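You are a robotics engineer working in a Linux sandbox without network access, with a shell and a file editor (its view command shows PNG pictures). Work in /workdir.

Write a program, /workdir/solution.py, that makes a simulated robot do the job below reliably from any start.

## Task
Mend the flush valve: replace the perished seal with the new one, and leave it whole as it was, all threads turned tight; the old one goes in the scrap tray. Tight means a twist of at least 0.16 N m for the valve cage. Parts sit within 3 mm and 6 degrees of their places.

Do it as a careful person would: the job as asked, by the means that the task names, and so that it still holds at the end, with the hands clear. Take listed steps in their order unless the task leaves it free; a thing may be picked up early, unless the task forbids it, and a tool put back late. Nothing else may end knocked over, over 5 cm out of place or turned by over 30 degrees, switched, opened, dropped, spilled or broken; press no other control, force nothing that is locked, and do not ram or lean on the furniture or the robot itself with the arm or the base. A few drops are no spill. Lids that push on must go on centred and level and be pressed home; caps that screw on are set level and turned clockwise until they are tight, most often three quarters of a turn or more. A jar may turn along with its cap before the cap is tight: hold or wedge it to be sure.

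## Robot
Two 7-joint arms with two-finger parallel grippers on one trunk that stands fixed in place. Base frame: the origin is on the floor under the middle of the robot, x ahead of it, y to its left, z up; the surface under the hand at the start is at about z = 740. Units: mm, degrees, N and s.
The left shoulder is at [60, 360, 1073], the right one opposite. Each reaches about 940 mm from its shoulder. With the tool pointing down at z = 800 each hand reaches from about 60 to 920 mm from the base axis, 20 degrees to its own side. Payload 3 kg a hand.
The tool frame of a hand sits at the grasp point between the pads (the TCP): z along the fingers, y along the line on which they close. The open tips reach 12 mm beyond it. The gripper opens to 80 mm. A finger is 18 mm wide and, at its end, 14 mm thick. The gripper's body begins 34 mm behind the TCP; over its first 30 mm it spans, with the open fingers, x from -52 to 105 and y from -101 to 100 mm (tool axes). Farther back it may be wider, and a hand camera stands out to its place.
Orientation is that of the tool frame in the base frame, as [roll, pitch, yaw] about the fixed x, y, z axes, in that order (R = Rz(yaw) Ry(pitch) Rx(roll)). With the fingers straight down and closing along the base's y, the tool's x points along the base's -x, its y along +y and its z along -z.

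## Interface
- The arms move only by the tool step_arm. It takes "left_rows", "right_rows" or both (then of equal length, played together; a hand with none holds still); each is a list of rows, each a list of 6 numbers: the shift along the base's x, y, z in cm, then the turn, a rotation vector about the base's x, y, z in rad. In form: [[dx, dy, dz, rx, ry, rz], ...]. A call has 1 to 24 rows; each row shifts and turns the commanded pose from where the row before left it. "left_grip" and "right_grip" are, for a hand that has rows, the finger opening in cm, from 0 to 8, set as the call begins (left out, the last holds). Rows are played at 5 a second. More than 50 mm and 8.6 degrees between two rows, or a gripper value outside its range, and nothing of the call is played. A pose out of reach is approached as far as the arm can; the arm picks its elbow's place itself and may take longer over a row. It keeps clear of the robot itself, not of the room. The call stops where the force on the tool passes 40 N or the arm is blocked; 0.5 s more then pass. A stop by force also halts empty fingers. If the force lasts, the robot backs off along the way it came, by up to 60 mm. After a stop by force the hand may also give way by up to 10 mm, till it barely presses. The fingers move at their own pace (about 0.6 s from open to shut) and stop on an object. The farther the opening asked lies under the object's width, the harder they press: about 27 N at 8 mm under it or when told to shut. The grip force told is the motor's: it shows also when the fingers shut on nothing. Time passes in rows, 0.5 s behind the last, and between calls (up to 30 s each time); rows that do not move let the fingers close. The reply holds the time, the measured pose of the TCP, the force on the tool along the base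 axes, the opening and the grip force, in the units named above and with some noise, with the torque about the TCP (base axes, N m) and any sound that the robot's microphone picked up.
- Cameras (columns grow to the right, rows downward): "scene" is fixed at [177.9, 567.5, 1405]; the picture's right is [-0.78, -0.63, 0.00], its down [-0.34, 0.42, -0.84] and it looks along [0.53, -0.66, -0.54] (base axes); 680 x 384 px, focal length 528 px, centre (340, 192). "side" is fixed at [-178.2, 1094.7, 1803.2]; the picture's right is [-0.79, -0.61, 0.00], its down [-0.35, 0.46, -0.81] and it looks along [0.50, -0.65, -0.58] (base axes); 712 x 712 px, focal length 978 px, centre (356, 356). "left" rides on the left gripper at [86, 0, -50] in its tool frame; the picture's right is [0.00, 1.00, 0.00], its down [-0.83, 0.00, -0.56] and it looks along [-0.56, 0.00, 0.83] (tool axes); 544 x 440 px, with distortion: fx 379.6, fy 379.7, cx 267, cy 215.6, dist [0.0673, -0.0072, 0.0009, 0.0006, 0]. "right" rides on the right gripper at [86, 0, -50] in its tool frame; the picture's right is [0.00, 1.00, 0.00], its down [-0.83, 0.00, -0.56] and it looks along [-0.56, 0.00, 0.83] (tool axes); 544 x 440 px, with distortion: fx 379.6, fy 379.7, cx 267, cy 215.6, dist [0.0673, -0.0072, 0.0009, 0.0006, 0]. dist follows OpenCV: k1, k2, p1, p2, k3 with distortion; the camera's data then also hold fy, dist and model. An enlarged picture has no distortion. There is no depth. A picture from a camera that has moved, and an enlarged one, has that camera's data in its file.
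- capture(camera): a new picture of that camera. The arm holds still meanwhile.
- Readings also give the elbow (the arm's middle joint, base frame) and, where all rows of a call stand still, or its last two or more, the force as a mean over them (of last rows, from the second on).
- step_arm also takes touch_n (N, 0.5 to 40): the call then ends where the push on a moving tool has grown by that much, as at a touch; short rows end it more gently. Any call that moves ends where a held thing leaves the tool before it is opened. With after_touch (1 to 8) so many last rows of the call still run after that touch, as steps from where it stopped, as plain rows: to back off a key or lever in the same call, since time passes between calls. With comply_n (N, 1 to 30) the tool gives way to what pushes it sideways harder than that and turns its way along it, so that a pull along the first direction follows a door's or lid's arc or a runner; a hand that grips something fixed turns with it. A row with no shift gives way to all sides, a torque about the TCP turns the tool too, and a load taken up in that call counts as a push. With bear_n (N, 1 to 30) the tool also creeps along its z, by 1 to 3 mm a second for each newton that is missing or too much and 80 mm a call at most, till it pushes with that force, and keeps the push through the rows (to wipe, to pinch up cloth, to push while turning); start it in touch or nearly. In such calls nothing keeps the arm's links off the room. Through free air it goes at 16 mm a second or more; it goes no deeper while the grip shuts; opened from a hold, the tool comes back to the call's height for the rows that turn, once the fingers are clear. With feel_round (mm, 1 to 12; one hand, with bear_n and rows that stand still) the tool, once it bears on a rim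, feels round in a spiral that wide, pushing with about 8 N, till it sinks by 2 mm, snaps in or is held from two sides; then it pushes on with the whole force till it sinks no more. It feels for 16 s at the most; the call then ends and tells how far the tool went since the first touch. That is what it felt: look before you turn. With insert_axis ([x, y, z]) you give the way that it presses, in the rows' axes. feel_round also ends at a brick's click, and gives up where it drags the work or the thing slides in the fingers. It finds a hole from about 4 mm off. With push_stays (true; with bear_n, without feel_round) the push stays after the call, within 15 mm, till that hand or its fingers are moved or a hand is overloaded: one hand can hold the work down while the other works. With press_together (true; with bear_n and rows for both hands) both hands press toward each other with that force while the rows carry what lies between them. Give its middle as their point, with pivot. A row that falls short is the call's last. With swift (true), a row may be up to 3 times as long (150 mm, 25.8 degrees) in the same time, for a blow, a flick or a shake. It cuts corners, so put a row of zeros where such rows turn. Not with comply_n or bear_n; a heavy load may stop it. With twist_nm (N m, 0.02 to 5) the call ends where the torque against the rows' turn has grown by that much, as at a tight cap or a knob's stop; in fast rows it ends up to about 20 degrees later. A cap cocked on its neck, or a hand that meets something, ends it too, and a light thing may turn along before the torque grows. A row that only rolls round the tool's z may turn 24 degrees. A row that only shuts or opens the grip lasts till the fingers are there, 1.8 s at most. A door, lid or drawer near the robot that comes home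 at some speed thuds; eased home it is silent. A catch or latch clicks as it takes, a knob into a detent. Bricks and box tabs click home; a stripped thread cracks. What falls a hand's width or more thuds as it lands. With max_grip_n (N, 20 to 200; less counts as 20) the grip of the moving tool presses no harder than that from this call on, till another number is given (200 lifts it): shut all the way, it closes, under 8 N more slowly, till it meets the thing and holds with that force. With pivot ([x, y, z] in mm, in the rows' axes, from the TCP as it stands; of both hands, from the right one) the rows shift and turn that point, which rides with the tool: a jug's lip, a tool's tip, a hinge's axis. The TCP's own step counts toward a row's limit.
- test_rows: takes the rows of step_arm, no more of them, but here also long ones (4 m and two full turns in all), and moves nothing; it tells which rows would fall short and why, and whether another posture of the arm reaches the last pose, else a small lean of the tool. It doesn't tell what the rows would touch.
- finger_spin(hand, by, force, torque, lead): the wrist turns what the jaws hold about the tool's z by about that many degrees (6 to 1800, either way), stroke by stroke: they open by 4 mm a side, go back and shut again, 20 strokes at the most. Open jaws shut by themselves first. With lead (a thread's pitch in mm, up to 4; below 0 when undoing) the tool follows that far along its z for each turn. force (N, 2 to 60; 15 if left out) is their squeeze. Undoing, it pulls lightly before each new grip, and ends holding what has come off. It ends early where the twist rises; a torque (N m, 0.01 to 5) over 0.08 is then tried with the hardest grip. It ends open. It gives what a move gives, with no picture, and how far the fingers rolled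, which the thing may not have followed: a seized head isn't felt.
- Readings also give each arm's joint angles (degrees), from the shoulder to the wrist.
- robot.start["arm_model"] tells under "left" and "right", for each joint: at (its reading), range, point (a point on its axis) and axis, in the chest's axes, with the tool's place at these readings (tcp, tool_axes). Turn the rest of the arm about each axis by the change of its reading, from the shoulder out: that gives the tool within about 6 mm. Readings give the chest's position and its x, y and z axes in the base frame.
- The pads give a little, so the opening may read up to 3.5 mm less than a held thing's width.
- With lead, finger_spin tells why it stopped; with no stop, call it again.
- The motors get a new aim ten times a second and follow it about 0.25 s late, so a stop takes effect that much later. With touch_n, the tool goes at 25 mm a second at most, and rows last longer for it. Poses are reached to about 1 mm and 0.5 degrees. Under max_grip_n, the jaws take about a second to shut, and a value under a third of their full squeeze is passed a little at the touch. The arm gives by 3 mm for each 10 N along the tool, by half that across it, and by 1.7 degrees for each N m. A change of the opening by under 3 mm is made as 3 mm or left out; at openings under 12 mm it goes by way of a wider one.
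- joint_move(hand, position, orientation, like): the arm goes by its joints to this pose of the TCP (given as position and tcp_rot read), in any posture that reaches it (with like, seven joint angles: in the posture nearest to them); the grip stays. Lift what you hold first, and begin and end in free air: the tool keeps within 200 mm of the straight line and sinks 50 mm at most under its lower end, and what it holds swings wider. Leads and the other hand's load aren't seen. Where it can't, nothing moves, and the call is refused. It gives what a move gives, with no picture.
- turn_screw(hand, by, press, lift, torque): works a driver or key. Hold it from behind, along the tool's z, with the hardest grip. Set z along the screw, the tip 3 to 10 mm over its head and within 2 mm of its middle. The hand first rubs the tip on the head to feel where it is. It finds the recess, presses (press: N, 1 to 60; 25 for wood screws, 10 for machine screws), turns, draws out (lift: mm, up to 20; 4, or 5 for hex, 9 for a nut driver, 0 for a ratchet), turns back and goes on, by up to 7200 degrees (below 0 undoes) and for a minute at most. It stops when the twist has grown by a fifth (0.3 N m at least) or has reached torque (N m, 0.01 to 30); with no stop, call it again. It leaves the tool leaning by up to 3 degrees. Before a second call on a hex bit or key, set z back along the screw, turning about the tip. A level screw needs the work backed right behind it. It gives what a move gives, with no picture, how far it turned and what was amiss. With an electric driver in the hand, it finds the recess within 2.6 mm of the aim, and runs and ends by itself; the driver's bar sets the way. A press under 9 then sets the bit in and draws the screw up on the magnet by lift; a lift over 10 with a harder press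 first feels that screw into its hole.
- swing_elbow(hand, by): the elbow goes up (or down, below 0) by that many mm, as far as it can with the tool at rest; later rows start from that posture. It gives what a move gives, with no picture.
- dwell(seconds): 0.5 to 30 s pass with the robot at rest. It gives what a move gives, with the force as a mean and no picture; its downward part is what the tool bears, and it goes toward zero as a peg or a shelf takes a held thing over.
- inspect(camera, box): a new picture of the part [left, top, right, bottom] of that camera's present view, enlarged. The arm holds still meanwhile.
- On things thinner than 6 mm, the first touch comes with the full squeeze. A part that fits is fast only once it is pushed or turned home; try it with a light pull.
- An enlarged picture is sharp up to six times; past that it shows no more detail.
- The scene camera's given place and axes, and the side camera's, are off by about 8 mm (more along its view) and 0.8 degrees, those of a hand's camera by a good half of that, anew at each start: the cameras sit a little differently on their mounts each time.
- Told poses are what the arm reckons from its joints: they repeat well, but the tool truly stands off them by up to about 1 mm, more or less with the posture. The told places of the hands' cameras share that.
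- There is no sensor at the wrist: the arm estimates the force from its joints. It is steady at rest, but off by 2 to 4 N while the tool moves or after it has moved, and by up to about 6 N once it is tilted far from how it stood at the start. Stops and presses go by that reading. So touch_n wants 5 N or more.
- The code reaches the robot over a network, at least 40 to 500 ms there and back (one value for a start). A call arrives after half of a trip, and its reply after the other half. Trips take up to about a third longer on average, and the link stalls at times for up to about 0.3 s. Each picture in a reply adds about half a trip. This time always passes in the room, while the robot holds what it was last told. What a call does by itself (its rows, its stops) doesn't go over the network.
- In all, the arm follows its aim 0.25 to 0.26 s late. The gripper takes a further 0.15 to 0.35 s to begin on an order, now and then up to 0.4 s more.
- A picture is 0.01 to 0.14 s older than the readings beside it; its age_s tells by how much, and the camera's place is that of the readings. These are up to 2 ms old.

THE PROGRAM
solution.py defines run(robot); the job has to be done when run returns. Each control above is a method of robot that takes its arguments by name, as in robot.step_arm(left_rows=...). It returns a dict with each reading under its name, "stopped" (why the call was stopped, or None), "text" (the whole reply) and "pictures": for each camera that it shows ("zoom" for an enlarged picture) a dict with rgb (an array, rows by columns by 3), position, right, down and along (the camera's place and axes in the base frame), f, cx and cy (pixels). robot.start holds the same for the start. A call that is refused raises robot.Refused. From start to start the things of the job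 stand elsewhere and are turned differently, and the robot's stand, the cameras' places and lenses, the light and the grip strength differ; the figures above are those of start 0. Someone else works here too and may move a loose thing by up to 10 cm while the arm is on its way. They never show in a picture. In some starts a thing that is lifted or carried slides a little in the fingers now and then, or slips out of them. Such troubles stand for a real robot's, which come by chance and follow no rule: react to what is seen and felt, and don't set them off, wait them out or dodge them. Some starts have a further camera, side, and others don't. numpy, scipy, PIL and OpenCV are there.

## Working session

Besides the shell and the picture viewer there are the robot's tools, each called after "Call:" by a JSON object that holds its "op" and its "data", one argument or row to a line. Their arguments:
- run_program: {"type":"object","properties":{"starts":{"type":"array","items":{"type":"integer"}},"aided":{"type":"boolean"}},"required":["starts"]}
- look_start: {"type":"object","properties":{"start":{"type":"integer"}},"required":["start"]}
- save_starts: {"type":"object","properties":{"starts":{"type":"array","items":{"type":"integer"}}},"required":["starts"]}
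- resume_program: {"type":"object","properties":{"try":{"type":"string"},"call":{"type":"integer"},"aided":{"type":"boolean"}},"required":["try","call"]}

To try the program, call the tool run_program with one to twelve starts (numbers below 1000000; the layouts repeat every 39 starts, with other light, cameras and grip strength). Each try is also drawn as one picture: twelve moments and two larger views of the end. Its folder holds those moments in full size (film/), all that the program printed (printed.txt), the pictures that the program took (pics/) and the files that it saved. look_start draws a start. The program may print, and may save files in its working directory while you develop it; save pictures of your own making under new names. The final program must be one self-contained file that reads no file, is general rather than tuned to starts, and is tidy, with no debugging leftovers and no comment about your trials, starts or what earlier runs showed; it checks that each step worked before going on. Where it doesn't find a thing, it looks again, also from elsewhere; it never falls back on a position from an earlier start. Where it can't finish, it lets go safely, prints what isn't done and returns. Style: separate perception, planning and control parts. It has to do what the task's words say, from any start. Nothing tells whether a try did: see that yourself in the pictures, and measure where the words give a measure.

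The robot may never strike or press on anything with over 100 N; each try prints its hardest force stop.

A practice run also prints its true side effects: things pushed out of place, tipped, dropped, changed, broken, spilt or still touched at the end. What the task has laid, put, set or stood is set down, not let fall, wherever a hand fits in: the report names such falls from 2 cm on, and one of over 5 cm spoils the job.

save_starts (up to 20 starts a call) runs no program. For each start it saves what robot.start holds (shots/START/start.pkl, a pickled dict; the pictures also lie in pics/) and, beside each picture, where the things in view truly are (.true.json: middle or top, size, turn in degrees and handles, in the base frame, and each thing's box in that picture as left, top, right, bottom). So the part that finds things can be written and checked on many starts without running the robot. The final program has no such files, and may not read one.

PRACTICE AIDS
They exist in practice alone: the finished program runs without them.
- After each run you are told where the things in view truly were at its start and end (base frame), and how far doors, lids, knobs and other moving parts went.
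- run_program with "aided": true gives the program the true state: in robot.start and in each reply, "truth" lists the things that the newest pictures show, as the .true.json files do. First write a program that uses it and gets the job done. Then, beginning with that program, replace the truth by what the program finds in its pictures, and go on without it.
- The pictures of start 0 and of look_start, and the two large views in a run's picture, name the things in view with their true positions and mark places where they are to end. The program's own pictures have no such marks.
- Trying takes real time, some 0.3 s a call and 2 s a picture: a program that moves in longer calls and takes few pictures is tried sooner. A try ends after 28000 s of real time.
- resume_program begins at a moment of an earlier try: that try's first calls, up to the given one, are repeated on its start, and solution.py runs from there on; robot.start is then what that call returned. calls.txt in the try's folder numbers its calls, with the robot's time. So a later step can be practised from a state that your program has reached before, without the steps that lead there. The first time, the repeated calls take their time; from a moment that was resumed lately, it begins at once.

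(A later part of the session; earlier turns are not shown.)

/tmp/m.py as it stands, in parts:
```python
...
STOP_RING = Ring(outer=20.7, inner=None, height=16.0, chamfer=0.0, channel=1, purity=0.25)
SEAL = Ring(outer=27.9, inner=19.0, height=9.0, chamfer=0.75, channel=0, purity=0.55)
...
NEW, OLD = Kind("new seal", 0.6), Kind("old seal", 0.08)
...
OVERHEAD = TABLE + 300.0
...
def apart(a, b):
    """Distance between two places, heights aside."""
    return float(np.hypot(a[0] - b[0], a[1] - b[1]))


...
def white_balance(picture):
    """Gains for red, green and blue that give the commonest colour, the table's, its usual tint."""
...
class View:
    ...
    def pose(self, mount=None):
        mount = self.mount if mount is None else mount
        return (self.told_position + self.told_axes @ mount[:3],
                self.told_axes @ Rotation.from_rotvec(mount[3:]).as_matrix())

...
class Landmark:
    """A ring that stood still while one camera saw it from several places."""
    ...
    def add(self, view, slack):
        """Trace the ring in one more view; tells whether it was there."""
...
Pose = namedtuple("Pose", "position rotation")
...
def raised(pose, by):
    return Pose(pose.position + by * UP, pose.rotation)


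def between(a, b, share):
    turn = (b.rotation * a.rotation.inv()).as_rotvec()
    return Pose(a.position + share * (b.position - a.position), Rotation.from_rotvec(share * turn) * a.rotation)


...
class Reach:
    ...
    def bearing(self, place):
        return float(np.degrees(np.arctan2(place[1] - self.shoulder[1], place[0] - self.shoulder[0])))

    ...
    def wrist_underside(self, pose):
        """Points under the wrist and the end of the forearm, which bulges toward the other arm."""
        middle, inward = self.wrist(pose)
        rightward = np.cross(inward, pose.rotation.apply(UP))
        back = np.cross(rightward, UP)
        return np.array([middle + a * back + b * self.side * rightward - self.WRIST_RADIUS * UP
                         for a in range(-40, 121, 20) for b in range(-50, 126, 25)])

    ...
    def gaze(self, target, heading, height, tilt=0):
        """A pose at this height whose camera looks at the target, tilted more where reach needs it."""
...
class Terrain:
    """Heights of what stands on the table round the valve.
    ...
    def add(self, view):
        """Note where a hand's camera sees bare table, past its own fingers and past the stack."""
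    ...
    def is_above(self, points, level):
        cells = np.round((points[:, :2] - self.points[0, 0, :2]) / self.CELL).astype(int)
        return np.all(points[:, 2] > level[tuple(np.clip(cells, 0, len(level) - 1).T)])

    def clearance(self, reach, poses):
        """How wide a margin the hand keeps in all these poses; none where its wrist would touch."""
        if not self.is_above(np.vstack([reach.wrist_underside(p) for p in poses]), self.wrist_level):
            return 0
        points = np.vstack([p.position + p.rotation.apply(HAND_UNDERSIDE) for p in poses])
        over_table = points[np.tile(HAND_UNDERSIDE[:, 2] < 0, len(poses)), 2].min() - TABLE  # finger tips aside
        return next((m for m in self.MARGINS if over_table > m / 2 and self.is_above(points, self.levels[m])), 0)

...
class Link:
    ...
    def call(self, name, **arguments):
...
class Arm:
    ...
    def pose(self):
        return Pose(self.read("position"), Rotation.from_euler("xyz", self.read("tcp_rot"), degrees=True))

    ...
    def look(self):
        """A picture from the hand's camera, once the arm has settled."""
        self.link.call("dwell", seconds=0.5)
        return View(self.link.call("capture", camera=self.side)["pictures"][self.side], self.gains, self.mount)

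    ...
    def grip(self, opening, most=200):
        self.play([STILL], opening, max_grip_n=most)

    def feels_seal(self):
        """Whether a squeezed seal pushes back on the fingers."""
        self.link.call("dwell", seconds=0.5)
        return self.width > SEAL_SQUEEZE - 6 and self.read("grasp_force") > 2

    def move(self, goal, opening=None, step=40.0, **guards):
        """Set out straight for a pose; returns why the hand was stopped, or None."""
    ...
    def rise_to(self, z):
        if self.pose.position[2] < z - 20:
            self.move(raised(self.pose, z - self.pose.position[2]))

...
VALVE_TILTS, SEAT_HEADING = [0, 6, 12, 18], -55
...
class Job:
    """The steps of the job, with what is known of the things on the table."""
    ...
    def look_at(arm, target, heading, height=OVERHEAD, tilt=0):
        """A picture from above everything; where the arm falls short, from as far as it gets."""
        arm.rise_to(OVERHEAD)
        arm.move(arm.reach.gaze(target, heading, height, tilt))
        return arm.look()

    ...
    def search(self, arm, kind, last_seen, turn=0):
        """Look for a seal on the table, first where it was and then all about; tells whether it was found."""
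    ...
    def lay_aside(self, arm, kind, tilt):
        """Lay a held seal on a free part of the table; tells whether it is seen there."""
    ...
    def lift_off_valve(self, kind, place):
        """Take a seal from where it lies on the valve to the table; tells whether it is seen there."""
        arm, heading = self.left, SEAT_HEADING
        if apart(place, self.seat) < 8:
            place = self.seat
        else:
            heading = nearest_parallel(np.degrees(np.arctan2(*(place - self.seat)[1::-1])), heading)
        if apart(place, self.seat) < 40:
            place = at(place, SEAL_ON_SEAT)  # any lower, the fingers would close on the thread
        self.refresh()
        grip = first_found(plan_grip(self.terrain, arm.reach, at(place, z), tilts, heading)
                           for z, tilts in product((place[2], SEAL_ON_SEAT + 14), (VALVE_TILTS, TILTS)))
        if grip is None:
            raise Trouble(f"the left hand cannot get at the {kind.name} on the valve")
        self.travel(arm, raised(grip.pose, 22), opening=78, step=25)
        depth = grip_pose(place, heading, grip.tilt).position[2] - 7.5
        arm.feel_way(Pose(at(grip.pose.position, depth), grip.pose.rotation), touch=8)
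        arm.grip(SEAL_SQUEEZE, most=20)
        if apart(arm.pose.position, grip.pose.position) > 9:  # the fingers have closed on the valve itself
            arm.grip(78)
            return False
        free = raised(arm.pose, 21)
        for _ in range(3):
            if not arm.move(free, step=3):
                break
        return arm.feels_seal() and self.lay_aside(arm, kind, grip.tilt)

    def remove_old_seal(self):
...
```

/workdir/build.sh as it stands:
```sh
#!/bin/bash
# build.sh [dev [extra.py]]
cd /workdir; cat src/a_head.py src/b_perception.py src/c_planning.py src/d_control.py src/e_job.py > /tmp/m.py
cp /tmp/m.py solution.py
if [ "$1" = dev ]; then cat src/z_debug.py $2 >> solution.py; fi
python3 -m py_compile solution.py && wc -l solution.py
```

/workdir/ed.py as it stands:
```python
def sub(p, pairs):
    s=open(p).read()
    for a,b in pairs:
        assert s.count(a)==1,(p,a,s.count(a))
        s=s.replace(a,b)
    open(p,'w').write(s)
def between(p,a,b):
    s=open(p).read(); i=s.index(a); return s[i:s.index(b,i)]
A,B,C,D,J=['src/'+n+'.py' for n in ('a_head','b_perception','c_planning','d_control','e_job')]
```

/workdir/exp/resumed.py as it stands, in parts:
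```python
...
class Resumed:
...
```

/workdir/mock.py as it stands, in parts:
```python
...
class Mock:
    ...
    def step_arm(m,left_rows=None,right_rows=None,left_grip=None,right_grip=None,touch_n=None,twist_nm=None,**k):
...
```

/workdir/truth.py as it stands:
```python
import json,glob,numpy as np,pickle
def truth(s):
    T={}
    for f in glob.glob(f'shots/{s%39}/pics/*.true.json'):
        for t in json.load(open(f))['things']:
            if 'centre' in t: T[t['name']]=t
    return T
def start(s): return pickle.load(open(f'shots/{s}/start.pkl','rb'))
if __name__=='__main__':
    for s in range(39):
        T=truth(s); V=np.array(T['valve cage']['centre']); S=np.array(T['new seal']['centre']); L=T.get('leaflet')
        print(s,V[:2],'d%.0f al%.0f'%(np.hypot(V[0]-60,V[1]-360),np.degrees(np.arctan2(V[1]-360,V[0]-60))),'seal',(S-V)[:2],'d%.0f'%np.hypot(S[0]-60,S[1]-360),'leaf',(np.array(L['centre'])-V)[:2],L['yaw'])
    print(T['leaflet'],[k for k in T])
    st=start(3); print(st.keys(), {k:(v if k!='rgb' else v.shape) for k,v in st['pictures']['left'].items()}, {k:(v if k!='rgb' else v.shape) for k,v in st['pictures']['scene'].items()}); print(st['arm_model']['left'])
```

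Call:
{"op": "resume_program", "data": {
  "try": "053_start714",
  "call": 89,
  "aided": true
}}

```text
start 714: the program ran to its end; ended at 227 s after 16 calls; force stops 0; side effects: fv tube is still touched; picture: runs/058_start714/film.png
truly, at the start (base frame, mm): new seal middle [818.0, 306.0, 744.0], turned 74.0 degrees; lift tube middle [810.0, 130.0, 856.0], turned -90.0 degrees; stop ring middle [810.0, 130.0, 874.0], turned -90.0 degrees; flush button middle [810.0, 130.0, 916.0], turned -90.0 degrees; valve cage middle [810.0, 130.0, 819.0], turned -90.0 degrees; perished seal middle [810.0, 130.0, 800.0], turned -90.0 degrees; scrap tray top [785.0, -140.0, 744.0], turned -90.0 degrees; scrap tray middle [785.0, -140.0, 752.0], turned -90.0 degrees
truly, at the end (base frame, mm): new seal middle [818.0, 306.0, 744.0], turned 74.0 degrees; lift tube middle [660.0, -141.0, 837.0], turned -105.0 degrees; stop ring middle [660.0, -141.0, 842.0], turned 78.0 degrees; flush button middle [660.0, -141.0, 897.0], turned -105.0 degrees; valve cage middle [660.0, -141.0, 787.0], turned 79.0 degrees; perished seal middle [819.0, 130.0, 803.0], turned -86.0 degrees; scrap tray top [785.0, -140.0, 744.0], turned -90.0 degrees; scrap tray middle [785.0, -140.0, 752.0], turned -90.0 degrees; leaflet middle [1021.0, 110.0, 873.0], turned -89.0 degrees
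start [810.1, 129.2, 801.8] [0.6, -1.7, 0.8] 77.7 0.0 [([810.0, 130.0, 800.0], 0)]
shut [810.6, 129.6, 801.9] [5.0, -1.5, 0.5] 47.8 16.8 [([815.0, 129.0, 809.0], 6)]
open [810.6, 129.6, 801.9] [1.3, -1.9, 0.5] 78.0 0.5 [([823.0, 132.0, 802.0], 27)]
shut [814.7, 133.3, 804.4] [9.1, 2.7, 1.1] 58.8 15.8 [([819.0, 130.0, 804.0], 27)]
open [814.7, 133.4, 804.4] [0.0, -1.5, -1.0] 77.7 0.0 [([820.0, 130.0, 802.0], 25)]
shut [814.7, 133.3, 804.5] [-0.5, -1.2, -1.1] 59.0 18.3 [([820.0, 130.0, 804.0], 30)]
shut [814.8, 133.3, 804.5] [-0.1, -1.1, -0.7] 59.0 18.3 [([820.0, 130.0, 804.0], 30)]
shut [814.8, 133.4, 804.7] [-0.4, -1.0, -0.7] 59.0 16.1 [([820.0, 129.0, 803.0], 29)]
shut [814.8, 133.4, 804.5] [0.1, -2.1, -1.3] 59.0 16.3 [([820.0, 130.0, 804.0], 28)]
shut [814.7, 133.4, 804.5] [-1.0, -2.1, -1.5] 58.8 18.1 [([819.0, 130.0, 803.0], 25)]
shut [814.7, 133.3, 804.6] [-0.2, -1.7, -1.5] 58.8 16.4 [([819.0, 130.0, 803.0], 22)]
```

```bash
cd /workdir && ./build.sh
```

```text
1600 solution.py
```

```bash
cd /workdir && cat > exp/regrip.py <<'E'
import numpy as np
def run(robot):
    def seal(r):
        t = r.get('truth') or []; t = t.get('things') if isinstance(t, dict) else t
        return [(x['centre'], x.get('tilt')) for x in t if x['name'] == 'perished seal']
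    Z = [[0] * 6]; rng = np.random.default_rng(1); home = np.array(robot.start['left_position']); r = robot.start
    for name, steps in PLAN:
        out = []
        for n in range(COUNT):
            if n or name != PLAN[0][0]:
                d = home + rng.uniform(-1, 1, 3) * [1, 1, 0.7] - r['left_position']
                r = robot.step_arm(left_rows=[[*(d / 10), 0, 0, 0]], left_grip=7.8)
            for w in steps:
                r = robot.step_arm(left_rows=Z, left_grip=w / 10, max_grip_n=20)
            out.append(r['left_width'])
            if r['left_width'] < 54 or r['left_width'] > 57:
                print(name, out, r['left_position'], seal(r)); return
            r = robot.step_arm(left_rows=Z, left_grip=7.8)
        print(name, len(out), min(out), max(out))
E
(cat exp/regrip.py; echo "COUNT = 25; PLAN = [('two', (59, 37)), ('direct', (37,))]") > solution.py
```

```text
(no output)
```

Call:
{"op": "resume_program", "data": {
  "try": "053_start714",
  "call": 89,
  "aided": true
}}

```text
start 714: the program ran to its end; ended at 417 s after 174 calls; force stops 0; side effects: fv tube is still touched; picture: runs/059_start714/film.png
truly, at the start (base frame, mm): new seal middle [818.0, 306.0, 744.0], turned 74.0 degrees; lift tube middle [810.0, 130.0, 856.0], turned -90.0 degrees; stop ring middle [810.0, 130.0, 874.0], turned -90.0 degrees; flush button middle [810.0, 130.0, 916.0], turned -90.0 degrees; valve cage middle [810.0, 130.0, 819.0], turned -90.0 degrees; perished seal middle [810.0, 130.0, 800.0], turned -90.0 degrees; scrap tray top [785.0, -140.0, 744.0], turned -90.0 degrees; scrap tray middle [785.0, -140.0, 752.0], turned -90.0 degrees
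truly, at the end (base frame, mm): new seal middle [818.0, 306.0, 744.0], turned 74.0 degrees; lift tube middle [660.0, -141.0, 836.0], turned -105.0 degrees; stop ring middle [660.0, -141.0, 842.0], turned 78.0 degrees; flush button middle [660.0, -141.0, 896.0], turned -105.0 degrees; valve cage middle [660.0, -141.0, 787.0], turned 79.0 degrees; perished seal middle [810.0, 130.0, 800.0], turned -91.0 degrees; scrap tray top [785.0, -140.0, 744.0], turned -90.0 degrees; scrap tray middle [785.0, -140.0, 752.0], turned -90.0 degrees; leaflet middle [1021.0, 110.0, 873.0], turned -89.0 degrees
two 25 55.1 55.4
direct 25 55.1 55.4
```

```bash
cd /workdir && ./build.sh
```

```text
1600 solution.py
```

```bash
cd /workdir && python3 - <<'E'
from ed import *
sub(J,[("""        arm, heading = self.left, SEAT_HEADING
        if apart(place, self.seat) < 8:
            place = self.seat
""","""        arm, heading, seated = self.left, SEAT_HEADING, apart(place, self.seat) < 8
        if seated:
            place = self.seat
"""),
("""        if apart(arm.pose.position, grip.pose.position) > 9:  # the fingers have closed on the valve itself
            arm.grip(78)
            return False
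        free = raised(arm.pose, 21)
        for _ in range(3):
            if not arm.move(free, step=3):
                break
        return arm.feels_seal() and self.lay_aside(arm, kind, grip.tilt)
""","""        holds_valve = apart(arm.pose.position, grip.pose.position) > 9
        has_jumped = seated and arm.width < 2 * SEAL.outer - 3  # on its spigot, a seal stays round
        if not holds_valve and not has_jumped:
            free = raised(arm.pose, 21)
            for _ in range(3):
                if not arm.move(free, step=3):
                    break
            if arm.feels_seal():
                return self.lay_aside(arm, kind, grip.tilt)
        arm.grip(78)
        return False
""")])
E
cp exp/resumed.py exp/jump.py && cat >> exp/jump.py <<'E'


def dev_run(robot):
    job = Job(Resumed(robot)); arm = job.left
    job.stop_ring = Landmark(STOP_RING, [810.1, 129.4, 874.26]); job.terrain = Terrain(job.valve)
    job.parked = (job.right.pose.position, -15.0)
    arm.grip(78)
    arm.rise_to(OVERHEAD); arm.move(arm.reach.gaze(job.valve + [-40, 70, 0], -10, OVERHEAD + 80, -15)); arm.link.call("dwell", seconds=0.5)
    arm.gains = white_balance(arm.link.call("capture", camera="left")["pictures"]["left"])
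    job.terrain.add(arm.look()); job.terrain.add(job.look_at(arm, job.valve, arm.reach.bearing(job.valve) - 35))
    job.search(arm, NEW, np.array([818, 306, 744.5]))
    first = [True]; lift = job.lift_off_valve
    job.lift_off_valve = lambda k, p: (first.pop() and False) if first else lift(k, p)
    job.remove_old_seal()
    print(job.lying)
E
./build.sh dev exp/jump.py
```

```text
1686 solution.py
```

Call:
{"op": "resume_program", "data": {
  "try": "053_start714",
  "call": 90,
  "aided": true
}}

```text
start 714: the program ran to its end; ended at 241 s after 41 calls; force stops 0; side effects: fv tube is still touched; picture: runs/060_start714/film.png
truly, at the start (base frame, mm): new seal middle [818.0, 306.0, 744.0], turned 74.0 degrees; lift tube middle [810.0, 130.0, 856.0], turned -90.0 degrees; stop ring middle [810.0, 130.0, 874.0], turned -90.0 degrees; flush button middle [810.0, 130.0, 916.0], turned -90.0 degrees; valve cage middle [810.0, 130.0, 819.0], turned -90.0 degrees; perished seal middle [810.0, 130.0, 800.0], turned -90.0 degrees; scrap tray top [785.0, -140.0, 744.0], turned -90.0 degrees; scrap tray middle [785.0, -140.0, 752.0], turned -90.0 degrees
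truly, at the end (base frame, mm): new seal middle [818.0, 306.0, 744.0], turned 74.0 degrees; lift tube middle [660.0, -141.0, 836.0], turned -105.0 degrees; stop ring middle [660.0, -141.0, 842.0], turned 78.0 degrees; flush button middle [660.0, -141.0, 896.0], turned -105.0 degrees; valve cage middle [660.0, -141.0, 787.0], turned 79.0 degrees; perished seal middle [634.0, 129.0, 744.0], turned 91.0 degrees; scrap tray top [785.0, -140.0, 744.0], turned -90.0 degrees; scrap tray middle [785.0, -140.0, 752.0], turned -90.0 degrees; leaflet middle [1021.0, 110.0, 873.0], turned -89.0 degrees
{Kind(name='new seal', warmth=0.6): array([813.75, 306.25, 744.5 ]), Kind(name='old seal', warmth=0.08): array([630.43, 131.73, 744.5 ])}
```

```bash
cd /workdir && ./build.sh; sed -n '/remove_old_seal/,$p' runs/060_start714/log.txt | cut -c1-230 | head -60
```

```text
1603 solution.py
== remove_old_seal (call 13, t=192.0)
   -> plan_grip: G[810.1 129.4 808.7]h-57t0
[14] 196.1 step l n12 g80.0 p=[806.4,130.1,924.4] h=-97.1 tl=4.1 F=[0.7,-1.7,-2.1] Mz=-0.01 w=78.0/0.1 q=[19,50,-3,65,2,61,-81]  
[16] 197.2 capt l n0 p=[806.5,130.7,924.5] h=-96.9 tl=4.1 F=[0.9,-0.6,-1.5] Mz=-0.06 w=78.0/0.0  
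[17] 199.7 step l n8 g80.0 p=[806.4,130.2,924.5] h=-37.0 tl=3.8 F=[-0.2,0.3,0.9] Mz=-0.07 w=78.0/0.1 q=[26,51,-14,64,12,62,-25]  liftube[660,-141,836]y-105t0 flubutt[660,-141,896]y-105t0
[19] 200.8 capt l n0 p=[806.9,130.5,924.6] h=-37.0 tl=3.9 F=[0.0,-0.1,0.2] Mz=-0.05 w=78.0/0.1  liftube[660,-141,837]y-105t0 flubutt[660,-141,897]y-105t0
[20] 203.2 step l n8 g80.0 p=[806.7,130.4,923.7] h=23.0 tl=3.8 F=[-1.3,-0.6,-1.2] Mz=-0.02 w=78.0/0.0 q=[31,53,-22,64,20,63,32]  
[22] 204.3 capt l n0 p=[806.8,130.4,923.7] h=22.7 tl=3.8 F=[-1.5,-0.9,-0.8] Mz=0.02 w=78.0/0.1  
   -> spot_on_valve: [822.1 129.4 796. ]
   -> find_on_valve: [822.1 129.4 796. ]
== lift_off_valve (call 22, t=204.3)
   -> plan_grip: None
   -> plan_grip: G[822.1 129.4 811.7]h163t-38
[23] 212.5 step l n24 g78.0 p=[818.4,130.3,878.7] h=-167.8 tl=39.6 F=[-0.7,-1.1,0.1] Mz=0.17 w=78.0/0.1 q=[20,47,-7,90,-42,6,-107]  liftube[660,-141,836]y-105t0 flubutt[660,-141,896]y-105t0
[24] 213.9 step l n4 g78.0 p=[820.9,129.8,870.8] h=163.3 tl=37.8 F=[-0.9,-0.5,-1.1] Mz=0.13 w=78.0/0.0 q=[2,50,14,88,-47,7,-144]  liftube[660,-141,837]y-105t0 flubutt[660,-141,897]y-105t0
[25] 215.1 step l n2 g78.0 p=[821.8,129.6,833.6] h=163.0 tl=38.1 F=[1.4,0.5,-2.8] Mz=0.1 w=78.0/0.0 q=[3,55,11,86,-49,4,-142]  liftube[660,-141,836]y-105t0 flubutt[660,-141,896]y-105t0
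[26] 217.3 step l n8 p=[821.7,129.2,803.9] h=163.3 tl=37.8 F=[2.9,-1.4,-0.5] Mz=0.05 w=78.0/0.1 q=[5,58,9,83,-49,2,-140]  liftube[660,-141,837]y-105t0 flubutt[660,-141,897]y-105t0
[27] 219.9 step l n1 g37.0 p=[821.9,129.7,803.6] h=163.3 tl=37.8 F=[2.4,-1.2,-1.0] Mz=0.06 w=55.1/16.0 q=[5,58,9,83,-49,2,-141]  liftube[660,-141,836]y-105t0 flubutt[660,-141,896]y-105t0 perseal[821,130,802]y-82t26
[28] 222.1 step l n8 p=[821.9,129.9,824.7] h=163.4 tl=37.9 F=[1.2,-0.9,-3.3] Mz=0.06 w=38.7/7.9 q=[4,56,10,85,-49,4,-141]  perseal[821,130,820]y-83t26
== lay_aside (call 29, t=223.2)
   -> plan_grip: G[630.1 129.4 755.7]h-22t-38
   -> plan_rest: ([630.1 129.4 744.5],G[630.1 129.4 755.7]h-22t-38)
[30] 225.9 step l n9 p=[822.2,130.0,1039.6] h=163.4 tl=37.8 F=[0.8,-1.1,-1.1] Mz=0.06 w=38.7/7.7 q=[-10,36,31,91,-38,22,-156]  perseal[821,130,1035]y-83t26
[31] 230.9 step l n22 p=[630.4,129.5,1040.1] h=-21.7 tl=38.0 F=[2.8,-2.3,0.8] Mz=-0.05 w=38.7/7.9 q=[21,45,2,55,-1,118,1]  perseal[631,129,1036]y92t26
[32] 233.7 step l n11 p=[630.8,129.8,785.7] h=-22.3 tl=38.2 F=[1.8,-1.4,1.1] Mz=0.0 w=38.7/7.7 q=[22,60,0,66,0,92,0]  perseal[631,129,781]y91t26
[34] 237.0 step l n8 p=[630.1,129.4,756.2] h=-22.0 tl=38.0 F=[1.1,-1.4,0.1] Mz=0.05 w=38.7/7.6 q=[22,63,0,65,0,90,0]  perseal[631,129,752]y92t16
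[35] 238.4 step l n1 g64.0 p=[630.3,129.3,756.5] h=-22.1 tl=37.9 F=[1.1,-1.5,0.2] Mz=0.06 w=63.7/0.1 q=[22,63,0,65,0,90,0]  perseal[634,129,744]y91t0
[36] 239.8 step l n4 p=[629.8,129.4,836.1] h=-22.1 tl=37.9 F=[1.5,-1.2,-0.2] Mz=-0.04 w=63.7/0.1 q=[22,54,0,69,0,95,0]  
   -> put_down: True
[38] 240.9 capt l n0 p=[629.8,129.3,835.9] h=-22.1 tl=37.9 F=[1.6,-1.1,0.0] Mz=-0.02 w=63.7/0.1  
   -> spot_seal: [630.43 131.73 744.5 ]
   -> lay_aside: True
   -> lift_off_valve: True
```

```bash
cd /workdir && cat > whyhigh.py <<'E'
import sys,numpy as np,mock
S=mock.S
class Done(Exception): pass
def put_down(self,arm,pose):
    T=self.terrain; start,goal=arm.pose,S.raised(pose,30); out=[]
    hd=lambda p:round(float(np.degrees(np.arctan2(-p.rotation.apply([0,1,0])[0],p.rotation.apply([0,1,0])[1]))))
    for z in (55,85,95,130):
        a,b=(S.raised(p,max(740+z-p.position[2],0)) for p in (start,goal)); row=[]
        for via in (S.between(a,b,.5),S.Pose(b.position,a.rotation),S.Pose(a.position-[70,0,0],a.rotation)):
            row.append(T.clearance(arm.reach,[S.between(p,q,s) for p,q in((a,via),(via,b)) for s in np.linspace(0,1,15)]))
        out.append((z,T.clearance(arm.reach,[a]),row))
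    a,b=(S.raised(p,max(835-p.position[2],0)) for p in (start,goal)); bad=None
    for s in np.linspace(0,1,30):
        p=S.between(a,b,s); P=p.position+p.rotation.apply(S.HAND_UNDERSIDE)
        k=[i for i in range(len(P)) if not T.is_above(P[i:i+1],T.levels[12])]
        if k: bad=(round(s,2),(P[k[0]]-self.valve).round().tolist()); break
        if not T.is_above(arm.reach.wrist_underside(p),T.wrist_level): bad=(round(s,2),'wrist'); break
    raise Done(f"{hd(start)}->{hd(goal)} {(goal.position-self.valve)[:2].round()} {out} {bad}")
S.Job.put_down=put_down
for s in map(int,sys.argv[1:]):
    try: S.run(mock.Mock(s))
    except Done as e: print(s,e,flush=True)
E
export OMP_NUM_THREADS=1 OPENBLAS_NUM_THREADS=1; (python3 whyhigh.py 0 1 9 12 17 & python3 whyhigh.py 23 24 31 33 21; wait) 2>&1 | cut -c1-260
```

```text
23 -55->-83 [-180.   30.] [(55, 5, [0, 0, 0]), (85, 5, [0, 0, 0]), (95, 12, [0, 0, 0]), (130, 16, [0, 0, 0])] (np.float64(0.14), [-104.0, -60.0, 129.0])
0 -55->-58 [-180.  -60.] [(55, 5, [0, 0, 5]), (85, 5, [5, 0, 5]), (95, 12, [5, 0, 8]), (130, 16, [12, 12, 12])] (np.float64(0.03), [7.0, -58.0, 149.0])
1 -56->-49 [-180.    0.] [(55, 5, [0, 0, 5]), (85, 5, [5, 5, 5]), (95, 12, [8, 8, 8]), (130, 16, [16, 16, 16])] (np.float64(0.07), [0.0, -56.0, 149.0])
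24 -55->-83 [-180.   30.] [(55, 5, [0, 0, 0]), (85, 5, [0, 0, 0]), (95, 12, [0, 0, 0]), (130, 16, [0, 0, 0])] (np.float64(0.14), [-104.0, -60.0, 129.0])
9 -57->-65 [-180.  -30.] [(55, 5, [0, 0, 5]), (85, 5, [5, 5, 5]), (95, 12, [8, 8, 8]), (130, 16, [16, 16, 16])] (np.float64(0.03), [5.0, -57.0, 149.0])
31 -55->-83 [-180.   30.] [(55, 5, [0, 0, 0]), (85, 5, [0, 0, 0]), (95, 12, [0, 0, 0]), (130, 16, [0, 0, 0])] (np.float64(0.14), [-104.0, -60.0, 129.0])
12 -57->-52 [-180.    0.] [(55, 5, [0, 0, 5]), (85, 5, [5, 5, 5]), (95, 12, [8, 8, 8]), (130, 16, [16, 16, 16])] (np.float64(0.07), [-1.0, -56.0, 149.0])
33 -56->-51 [-180.    0.] [(55, 5, [0, 0, 5]), (85, 5, [5, 5, 5]), (95, 12, [8, 8, 8]), (130, 16, [12, 16, 12])] (np.float64(0.07), [0.0, -56.0, 149.0])
17 -55->-52 [-180.    0.] [(55, 5, [0, 0, 5]), (85, 5, [5, 5, 5]), (95, 12, [8, 8, 8]), (130, 16, [16, 16, 16])] (np.float64(0.07), [1.0, -55.0, 149.0])
21 -56->-49 [-180.    0.] [(55, 5, [0, 0, 5]), (85, 5, [5, 5, 5]), (95, 12, [8, 8, 8]), (130, 16, [16, 16, 16])] (np.float64(0.07), [0.0, -56.0, 149.0])
```

```bash
cd /workdir && ./build.sh && export OMP_NUM_THREADS=1 OPENBLAS_NUM_THREADS=1; (python3 mock.py 0 12 23 7; python3 mock.py 1 12 drop:old:810; python3 mock.py 2 13 askew:old:810:14:0;  python3 mock.py 3 21 drop:new:790; python3 mock.py 4 9 drop:old:770:r) 2>&1 | cut -c1-220; awk 'length>120' solution.py | wc -l; python3 -m pyflakes solution.py 2>&1 | head -3; md5sum solution.py
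```

```text
1603 solution.py
0 OK 206c 355s [129, 87, 47]  
12 OK 206c 358s [129, 87, 47]  
23 OK 208c 359s [174, 165, 47]  
7 OK 205c 355s [93, 85, 47]  
1 OK 223c 379s [129, 87, 47]  event drop:old:810@87; left HITS cyl[ 0.  0. 60.]@87
12 OK 223c 379s [129, 87, 47]  event drop:old:810@87; left HITS cyl[ 0.  0. 60.]@87
2 OK 222c 376s [131, 87, 47]  event askew:old:810:14:0@87; left HITS cyl[14. -0. 62.]@87; left HITS cyl[ 0.  0. 32.]@102
13 OK 222c 379s [131, 122, 47]  event askew:old:810:14:0@87; left HITS cyl[14. -0. 62.]@87; left HITS cyl[ 0.  0. 32.]@102
3 OK 241c 391s [129, 87, 47]  new fell 47@111; event drop:new:790@111
21 OK 244c 400s [129, 122, 47]  new fell 47@111; event drop:new:790@111
multiprocessing.pool.RemoteTraceback: 
"""
Traceback (most recent call last):
  File "/workdir/mock.py", line 168, in one
    with contextlib.redirect_stdout(o): S.run(m)
                                        ~~~~~^^^
  File "/workdir/solution.py", line 1597, in run
    job.do()
    ~~~~~~^^
  File "/workdir/solution.py", line 1034, in do
    self.survey()
    ~~~~~~~~~~~^^
  File "/workdir/solution.py", line 1140, in survey
    self.right.go(rest_pose(self.right.reach), within=30)
    ~~~~~~~~~~~~~^^^^^^^^^^^^^^^^^^^^^^^^^^^^^^^^^^^^^^^^
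  File "/workdir/solution.py", line 816, in go
    stop = self.move(goal, opening, step)
  File "/workdir/solution.py", line 807, in move
    stop = self.play([way / count] * min(24, count - done), opening, **guards)
  File "/workdir/solution.py", line 792, in play
    return self.link.call("step_arm", **arguments)["stopped"]
           ~~~~~~~~~~~~~~^^^^^^^^^^^^^^^^^^^^^^^^^
  File "/workdir/solution.py", line 740, in call
    reply = getattr(self.robot, name)(**arguments)
  File "/workdir/mock.py", line 164, in step_arm
    m.p[h],m.R[h]=p,R; m.collide(h); m.happen(h); m.q7(h)
                                     ~~~~~~~~^^^
  File "/workdir/mock.py", line 133, in happen
    kind,k=e.split(':')[:2]; arg=[float(x) for x in e.split(':')[2:]]
                                  ~~~~~^^^
ValueError: could not convert string to float: 'r'
"""

The above exception was the direct cause of the following exception:

Traceback (most recent call last):
  File "/workdir/mock.py", line 178, in <module>
    for r in P.imap(one,[(s,ev) for s in ss]): print(r,flush=True)
             ~~~~~~^^^^^^^^^^^^^^^^^^^^^^^^^^
ValueError: could not convert string to float: 'r'
0
python3.13: No module named pyflakes
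66edc7da89cf633c11fda503e96e9603  solution.py
```

Call:
{"op": "run_program", "data": {
  "starts": [742,743,744,745,747,749,751,752,753,755,756,771]
}}

```text
start 742: the program ran to its end; ended at 498 s after 238 calls; force stops 0; side effects: none; picture: runs/061_start742/film.png
truly, at the start (base frame, mm): new seal middle [717.0, 305.0, 744.0], turned -76.0 degrees; lift tube middle [660.0, 130.0, 856.0], turned -90.0 degrees; stop ring middle [660.0, 130.0, 874.0], turned -90.0 degrees; flush button middle [660.0, 130.0, 916.0], turned -90.0 degrees; valve cage middle [660.0, 130.0, 819.0], turned -90.0 degrees; perished seal middle [660.0, 130.0, 800.0], turned -90.0 degrees; scrap tray top [635.0, -140.0, 744.0], turned -90.0 degrees; scrap tray middle [635.0, -140.0, 752.0], turned -90.0 degrees
truly, at the end (base frame, mm): new seal middle [660.0, 130.0, 800.0], turned -89.0 degrees; lift tube middle [660.0, 129.0, 856.0], turned -90.0 degrees; stop ring middle [660.0, 130.0, 874.0], turned -92.0 degrees; flush button middle [660.0, 130.0, 916.0], turned -90.0 degrees; valve cage middle [660.0, 130.0, 819.0], turned -91.0 degrees; perished seal middle [636.0, -141.0, 748.0], turned -135.0 degrees; scrap tray top [635.0, -140.0, 744.0], turned -90.0 degrees; scrap tray middle [635.0, -140.0, 752.0], turned -90.0 degrees
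truly, parts that move: tool box lid turns from 0 (shut) to 105 (open) degrees: -0 at the start, -0 to -0 on the way, -0 at the end
The valve is mended.

start 743: the program ran to its end; ended at 402 s after 211 calls; force stops 0; side effects: none; picture: runs/061_start743/film.png
truly, at the start (base frame, mm): new seal middle [658.0, 185.0, 744.0], turned -56.0 degrees; lift tube middle [710.0, 30.0, 856.0], turned -90.0 degrees; stop ring middle [710.0, 30.0, 874.0], turned -90.0 degrees; flush button middle [710.0, 30.0, 916.0], turned -90.0 degrees; valve cage middle [710.0, 30.0, 819.0], turned -90.0 degrees; perished seal middle [710.0, 30.0, 800.0], turned -90.0 degrees; scrap tray top [685.0, -240.0, 744.0], turned -90.0 degrees; scrap tray middle [685.0, -240.0, 752.0], turned -90.0 degrees
truly, at the end (base frame, mm): new seal middle [710.0, 30.0, 800.0], turned -68.0 degrees; lift tube middle [710.0, 29.0, 856.0], turned -91.0 degrees; stop ring middle [710.0, 30.0, 874.0], turned -84.0 degrees; flush button middle [710.0, 29.0, 916.0], turned -91.0 degrees; valve cage middle [710.0, 30.0, 819.0], turned -84.0 degrees; perished seal middle [689.0, -243.0, 748.0], turned -131.0 degrees; scrap tray top [685.0, -240.0, 744.0], turned -90.0 degrees; scrap tray middle [685.0, -240.0, 752.0], turned -90.0 degrees
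truly, parts that move: tool box lid turns from 0 (shut) to 105 (open) degrees: -0 at the start, -0 to -0 on the way, -0 at the end
Something has slipped from the left hand.
The valve is mended.

start 744: the program ran to its end; ended at 400 s after 219 calls; force stops 0; side effects: none; picture: runs/061_start744/film.png
truly, at the start (base frame, mm): new seal middle [600.0, 275.0, 744.0], turned 3.0 degrees; lift tube middle [610.0, 30.0, 856.0], turned -90.0 degrees; stop ring middle [610.0, 30.0, 874.0], turned -90.0 degrees; flush button middle [610.0, 30.0, 916.0], turned -90.0 degrees; valve cage middle [610.0, 30.0, 819.0], turned -90.0 degrees; perished seal middle [610.0, 30.0, 800.0], turned -90.0 degrees; scrap tray top [585.0, -240.0, 744.0], turned -90.0 degrees; scrap tray middle [585.0, -240.0, 752.0], turned -90.0 degrees
truly, at the end (base frame, mm): new seal middle [610.0, 30.0, 800.0], turned -11.0 degrees; lift tube middle [610.0, 30.0, 856.0], turned -90.0 degrees; stop ring middle [610.0, 30.0, 874.0], turned -91.0 degrees; flush button middle [610.0, 30.0, 916.0], turned -90.0 degrees; valve cage middle [610.0, 30.0, 819.0], turned -88.0 degrees; perished seal middle [588.0, -240.0, 748.0], turned 175.0 degrees; scrap tray top [585.0, -240.0, 744.0], turned -90.0 degrees; scrap tray middle [585.0, -240.0, 752.0], turned -90.0 degrees
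truly, parts that move: tool box lid turns from 0 (shut) to 105 (open) degrees: -0 at the start, -0 to -0 on the way, -0 at the end
The valve is mended.

start 745: the program ran to its end; ended at 400 s after 210 calls; force stops 0; side effects: none; picture: runs/061_start745/film.png
truly, at the start (base frame, mm): new seal middle [589.0, 236.0, 744.0], turned -155.0 degrees; lift tube middle [660.0, 130.0, 856.0], turned -90.0 degrees; stop ring middle [660.0, 130.0, 874.0], turned -90.0 degrees; flush button middle [660.0, 130.0, 916.0], turned -90.0 degrees; valve cage middle [660.0, 130.0, 819.0], turned -90.0 degrees; perished seal middle [660.0, 130.0, 800.0], turned -90.0 degrees; scrap tray top [635.0, -140.0, 744.0], turned -90.0 degrees; scrap tray middle [635.0, -140.0, 752.0], turned -90.0 degrees; tool box lid middle [1004.0, -320.0, 907.0], turned to -0.0 degrees (shut 0.0, open 105.0)
truly, at the end (base frame, mm): new seal middle [660.0, 130.0, 800.0], turned -167.0 degrees; lift tube middle [660.0, 129.0, 856.0], turned -90.0 degrees; stop ring middle [660.0, 130.0, 874.0], turned -84.0 degrees; flush button middle [660.0, 129.0, 916.0], turned -90.0 degrees; valve cage middle [660.0, 130.0, 819.0], turned -84.0 degrees; perished seal middle [636.0, -143.0, 748.0], turned -135.0 degrees; scrap tray top [635.0, -140.0, 744.0], turned -90.0 degrees; scrap tray middle [635.0, -140.0, 752.0], turned -90.0 degrees
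truly, parts that move: tool box lid turns from 0 (shut) to 105 (open) degrees: -0 at the start, -0 to -0 on the way, -0 at the end
The valve is mended.

start 747: the program ran to its end; ended at 458 s after 212 calls; force stops 0; side effects: none; picture: runs/061_start747/film.png
truly, at the start (base frame, mm): new seal middle [555.0, 166.0, 744.0], turned 82.0 degrees; lift tube middle [710.0, 80.0, 856.0], turned -90.0 degrees; stop ring middle [710.0, 80.0, 874.0], turned -90.0 degrees; flush button middle [710.0, 80.0, 916.0], turned -90.0 degrees; valve cage middle [710.0, 80.0, 819.0], turned -90.0 degrees; perished seal middle [710.0, 80.0, 800.0], turned -90.0 degrees; scrap tray top [685.0, -190.0, 744.0], turned -90.0 degrees; scrap tray middle [685.0, -190.0, 752.0], turned -90.0 degrees
truly, at the end (base frame, mm): new seal middle [710.0, 80.0, 800.0], turned 76.0 degrees; lift tube middle [709.0, 80.0, 856.0], turned -91.0 degrees; stop ring middle [710.0, 80.0, 874.0], turned -94.0 degrees; flush button middle [709.0, 80.0, 916.0], turned -88.0 degrees; valve cage middle [710.0, 80.0, 819.0], turned -90.0 degrees; perished seal middle [688.0, -191.0, 748.0], turned -130.0 degrees; scrap tray top [685.0, -190.0, 744.0], turned -90.0 degrees; scrap tray middle [685.0, -190.0, 752.0], turned -90.0 degrees
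truly, parts that move: tool box lid turns from 0 (shut) to 105 (open) degrees: -0 at the start, -0 to -0 on the way, -0 at the end
The valve is mended.

start 749: the program ran to its end; ended at 448 s after 223 calls; force stops 0; side effects: none; picture: runs/061_start749/film.png
truly, at the start (base frame, mm): new seal middle [684.0, 243.0, 744.0], turned -80.0 degrees; lift tube middle [710.0, 30.0, 856.0], turned -90.0 degrees; stop ring middle [710.0, 30.0, 874.0], turned -90.0 degrees; flush button middle [710.0, 30.0, 916.0], turned -90.0 degrees; valve cage middle [710.0, 30.0, 819.0], turned -90.0 degrees; perished seal middle [710.0, 30.0, 800.0], turned -90.0 degrees; scrap tray top [685.0, -240.0, 744.0], turned -90.0 degrees; scrap tray middle [685.0, -240.0, 752.0], turned -90.0 degrees
truly, at the end (base frame, mm): new seal middle [710.0, 30.0, 800.0], turned -90.0 degrees; lift tube middle [710.0, 30.0, 856.0], turned -90.0 degrees; stop ring middle [710.0, 30.0, 874.0], turned -83.0 degrees; flush button middle [710.0, 30.0, 916.0], turned -90.0 degrees; valve cage middle [710.0, 30.0, 819.0], turned -86.0 degrees; perished seal middle [688.0, -241.0, 748.0], turned -124.0 degrees; scrap tray top [685.0, -240.0, 744.0], turned -90.0 degrees; scrap tray middle [685.0, -240.0, 752.0], turned -90.0 degrees
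truly, parts that move: tool box lid turns from 0 (shut) to 105 (open) degrees: -0 at the start, -0 to -0 on the way, -0 at the end
The valve is mended.

start 751: the program ran to its end; ended at 486 s after 247 calls; force stops 0; side effects: none; picture: runs/061_start751/film.png
truly, at the start (base frame, mm): new seal middle [603.0, 190.0, 744.0], turned 23.0 degrees; lift tube middle [710.0, 80.0, 856.0], turned -90.0 degrees; stop ring middle [710.0, 80.0, 874.0], turned -90.0 degrees; flush button middle [710.0, 80.0, 916.0], turned -90.0 degrees; valve cage middle [710.0, 80.0, 819.0], turned -90.0 degrees; perished seal middle [710.0, 80.0, 800.0], turned -90.0 degrees; scrap tray top [685.0, -190.0, 744.0], turned -90.0 degrees
truly, at the end (base frame, mm): new seal middle [710.0, 80.0, 800.0], turned 21.0 degrees; lift tube middle [710.0, 80.0, 856.0], turned -90.0 degrees; stop ring middle [710.0, 80.0, 874.0], turned -86.0 degrees; flush button middle [710.0, 80.0, 916.0], turned -90.0 degrees; valve cage middle [710.0, 80.0, 819.0], turned -85.0 degrees; perished seal middle [685.0, -191.0, 748.0], turned -134.0 degrees; scrap tray top [685.0, -190.0, 744.0], turned -90.0 degrees; scrap tray middle [685.0, -190.0, 752.0], turned -90.0 degrees
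truly, parts that move: tool box lid turns from 0 (shut) to 105 (open) degrees: -0 at the start, -0 to -0 on the way, -0 at the end
The valve is mended.

start 752: the program ran to its end; ended at 416 s after 234 calls; force stops 0; side effects: none; picture: runs/061_start752/film.png
truly, at the start (base frame, mm): new seal middle [628.0, 230.0, 744.0], turned -119.0 degrees; lift tube middle [660.0, 80.0, 856.0], turned -90.0 degrees; stop ring middle [660.0, 80.0, 874.0], turned -90.0 degrees; flush button middle [660.0, 80.0, 916.0], turned -90.0 degrees; valve cage middle [660.0, 80.0, 819.0], turned -90.0 degrees; perished seal middle [660.0, 80.0, 800.0], turned -90.0 degrees; scrap tray top [635.0, -190.0, 744.0], turned -90.0 degrees; scrap tray middle [635.0, -190.0, 752.0], turned -90.0 degrees
truly, at the end (base frame, mm): new seal middle [660.0, 80.0, 800.0], turned -127.0 degrees; lift tube middle [660.0, 79.0, 856.0], turned -90.0 degrees; stop ring middle [660.0, 80.0, 874.0], turned -87.0 degrees; flush button middle [660.0, 80.0, 916.0], turned -90.0 degrees; valve cage middle [660.0, 80.0, 819.0], turned -87.0 degrees; perished seal middle [637.0, -191.0, 748.0], turned -130.0 degrees; scrap tray top [635.0, -190.0, 744.0], turned -90.0 degrees; scrap tray middle [635.0, -190.0, 752.0], turned -90.0 degrees
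truly, parts that move: tool box lid turns from 0 (shut) to 105 (open) degrees: -0 at the start, -0 to -0 on the way, -0 at the end
The valve is mended.

start 753: the program ran to its end; ended at 390 s after 214 calls; force stops 0; side effects: none; picture: runs/061_start753/film.png
truly, at the start (base frame, mm): new seal middle [818.0, 306.0, 744.0], turned 74.0 degrees; lift tube middle [810.0, 130.0, 856.0], turned -90.0 degrees; stop ring middle [810.0, 130.0, 874.0], turned -90.0 degrees; flush button middle [810.0, 130.0, 916.0], turned -90.0 degrees; valve cage middle [810.0, 130.0, 819.0], turned -90.0 degrees; perished seal middle [810.0, 130.0, 800.0], turned -90.0 degrees; scrap tray top [785.0, -140.0, 744.0], turned -90.0 degrees
truly, at the end (base frame, mm): new seal middle [810.0, 130.0, 800.0], turned 59.0 degrees; lift tube middle [810.0, 130.0, 856.0], turned -90.0 degrees; stop ring middle [810.0, 129.0, 874.0], turned -83.0 degrees; flush button middle [810.0, 130.0, 916.0], turned -90.0 degrees; valve cage middle [810.0, 130.0, 819.0], turned -83.0 degrees; perished seal middle [785.0, -142.0, 748.0], turned -130.0 degrees; scrap tray top [785.0, -142.0, 744.0], turned -90.0 degrees; scrap tray middle [785.0, -142.0, 752.0], turned -90.0 degrees
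truly, parts that move: tool box lid turns from 0 (shut) to 105 (open) degrees: -0 at the start, -0 to -0 on the way, -0 at the end
The valve is mended.

start 755: the program ran to its end; ended at 411 s after 211 calls; force stops 0; side effects: none; picture: runs/061_start755/film.png
truly, at the start (base frame, mm): new seal middle [681.0, 303.0, 744.0], turned 54.0 degrees; lift tube middle [660.0, 130.0, 856.0], turned -90.0 degrees; stop ring middle [660.0, 130.0, 874.0], turned -90.0 degrees; flush button middle [660.0, 130.0, 916.0], turned -90.0 degrees; valve cage middle [660.0, 130.0, 819.0], turned -90.0 degrees; perished seal middle [660.0, 130.0, 800.0], turned -90.0 degrees; scrap tray top [635.0, -140.0, 744.0], turned -90.0 degrees; scrap tray middle [635.0, -140.0, 752.0], turned -90.0 degrees
truly, at the end (base frame, mm): new seal middle [660.0, 130.0, 800.0], turned 43.0 degrees; lift tube middle [660.0, 129.0, 856.0], turned -91.0 degrees; stop ring middle [660.0, 130.0, 874.0], turned -62.0 degrees; flush button middle [660.0, 129.0, 916.0], turned -90.0 degrees; valve cage middle [660.0, 130.0, 819.0], turned -67.0 degrees; perished seal middle [638.0, -141.0, 748.0], turned -133.0 degrees; scrap tray top [635.0, -140.0, 744.0], turned -90.0 degrees; scrap tray middle [635.0, -140.0, 752.0], turned -90.0 degrees
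truly, parts that move: tool box lid turns from 0 (shut) to 105 (open) degrees: -0 at the start, -0 to -0 on the way, -0 at the end
The valve is mended.

start 756: the program ran to its end; ended at 496 s after 242 calls; force stops 0; side effects: none; picture: runs/061_start756/film.png
truly, at the start (base frame, mm): new seal middle [745.0, 224.0, 744.0], turned 177.0 degrees; lift tube middle [760.0, 30.0, 856.0], turned -90.0 degrees; stop ring middle [760.0, 30.0, 874.0], turned -90.0 degrees; flush button middle [760.0, 30.0, 916.0], turned -90.0 degrees; valve cage middle [760.0, 30.0, 819.0], turned -90.0 degrees; perished seal middle [760.0, 30.0, 800.0], turned -90.0 degrees; scrap tray top [735.0, -240.0, 744.0], turned -90.0 degrees
truly, at the end (base frame, mm): new seal middle [760.0, 30.0, 800.0], turned 172.0 degrees; lift tube middle [760.0, 29.0, 856.0], turned -90.0 degrees; stop ring middle [760.0, 30.0, 874.0], turned -90.0 degrees; flush button middle [760.0, 29.0, 916.0], turned -91.0 degrees; valve cage middle [760.0, 30.0, 819.0], turned -88.0 degrees; perished seal middle [737.0, -242.0, 748.0], turned -135.0 degrees; scrap tray top [735.0, -240.0, 744.0], turned -90.0 degrees; scrap tray middle [735.0, -240.0, 752.0], turned -90.0 degrees
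truly, parts that move: tool box lid turns from 0 (shut) to 105 (open) degrees: -0 at the start, -0 to -0 on the way, -0 at the end
The valve is mended.

start 771: the program ran to its end; ended at 427 s after 213 calls; force stops 0; side effects: none; picture: runs/061_start771/film.png
truly, at the start (base frame, mm): new seal middle [785.0, 291.0, 744.0], turned -176.0 degrees; lift tube middle [810.0, 130.0, 856.0], turned -90.0 degrees; stop ring middle [810.0, 130.0, 874.0], turned -90.0 degrees; flush button middle [810.0, 130.0, 916.0], turned -90.0 degrees; valve cage middle [810.0, 130.0, 819.0], turned -90.0 degrees; perished seal middle [810.0, 130.0, 800.0], turned -90.0 degrees; scrap tray top [785.0, -140.0, 744.0], turned -90.0 degrees; scrap tray middle [785.0, -140.0, 752.0], turned -90.0 degrees
truly, at the end (base frame, mm): new seal middle [810.0, 130.0, 800.0], turned 171.0 degrees; lift tube middle [811.0, 130.0, 856.0], turned -90.0 degrees; stop ring middle [810.0, 130.0, 874.0], turned -76.0 degrees; flush button middle [810.0, 129.0, 916.0], turned -89.0 degrees; valve cage middle [810.0, 130.0, 819.0], turned -77.0 degrees; perished seal middle [788.0, -140.0, 748.0], turned -127.0 degrees; scrap tray top [785.0, -140.0, 744.0], turned -90.0 degrees; scrap tray middle [785.0, -140.0, 752.0], turned -90.0 degrees
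truly, parts that move: tool box lid turns from 0 (shut) to 105 (open) degrees: -0 at the start, -0 to -0 on the way, -0 at the end
The valve is mended.
```

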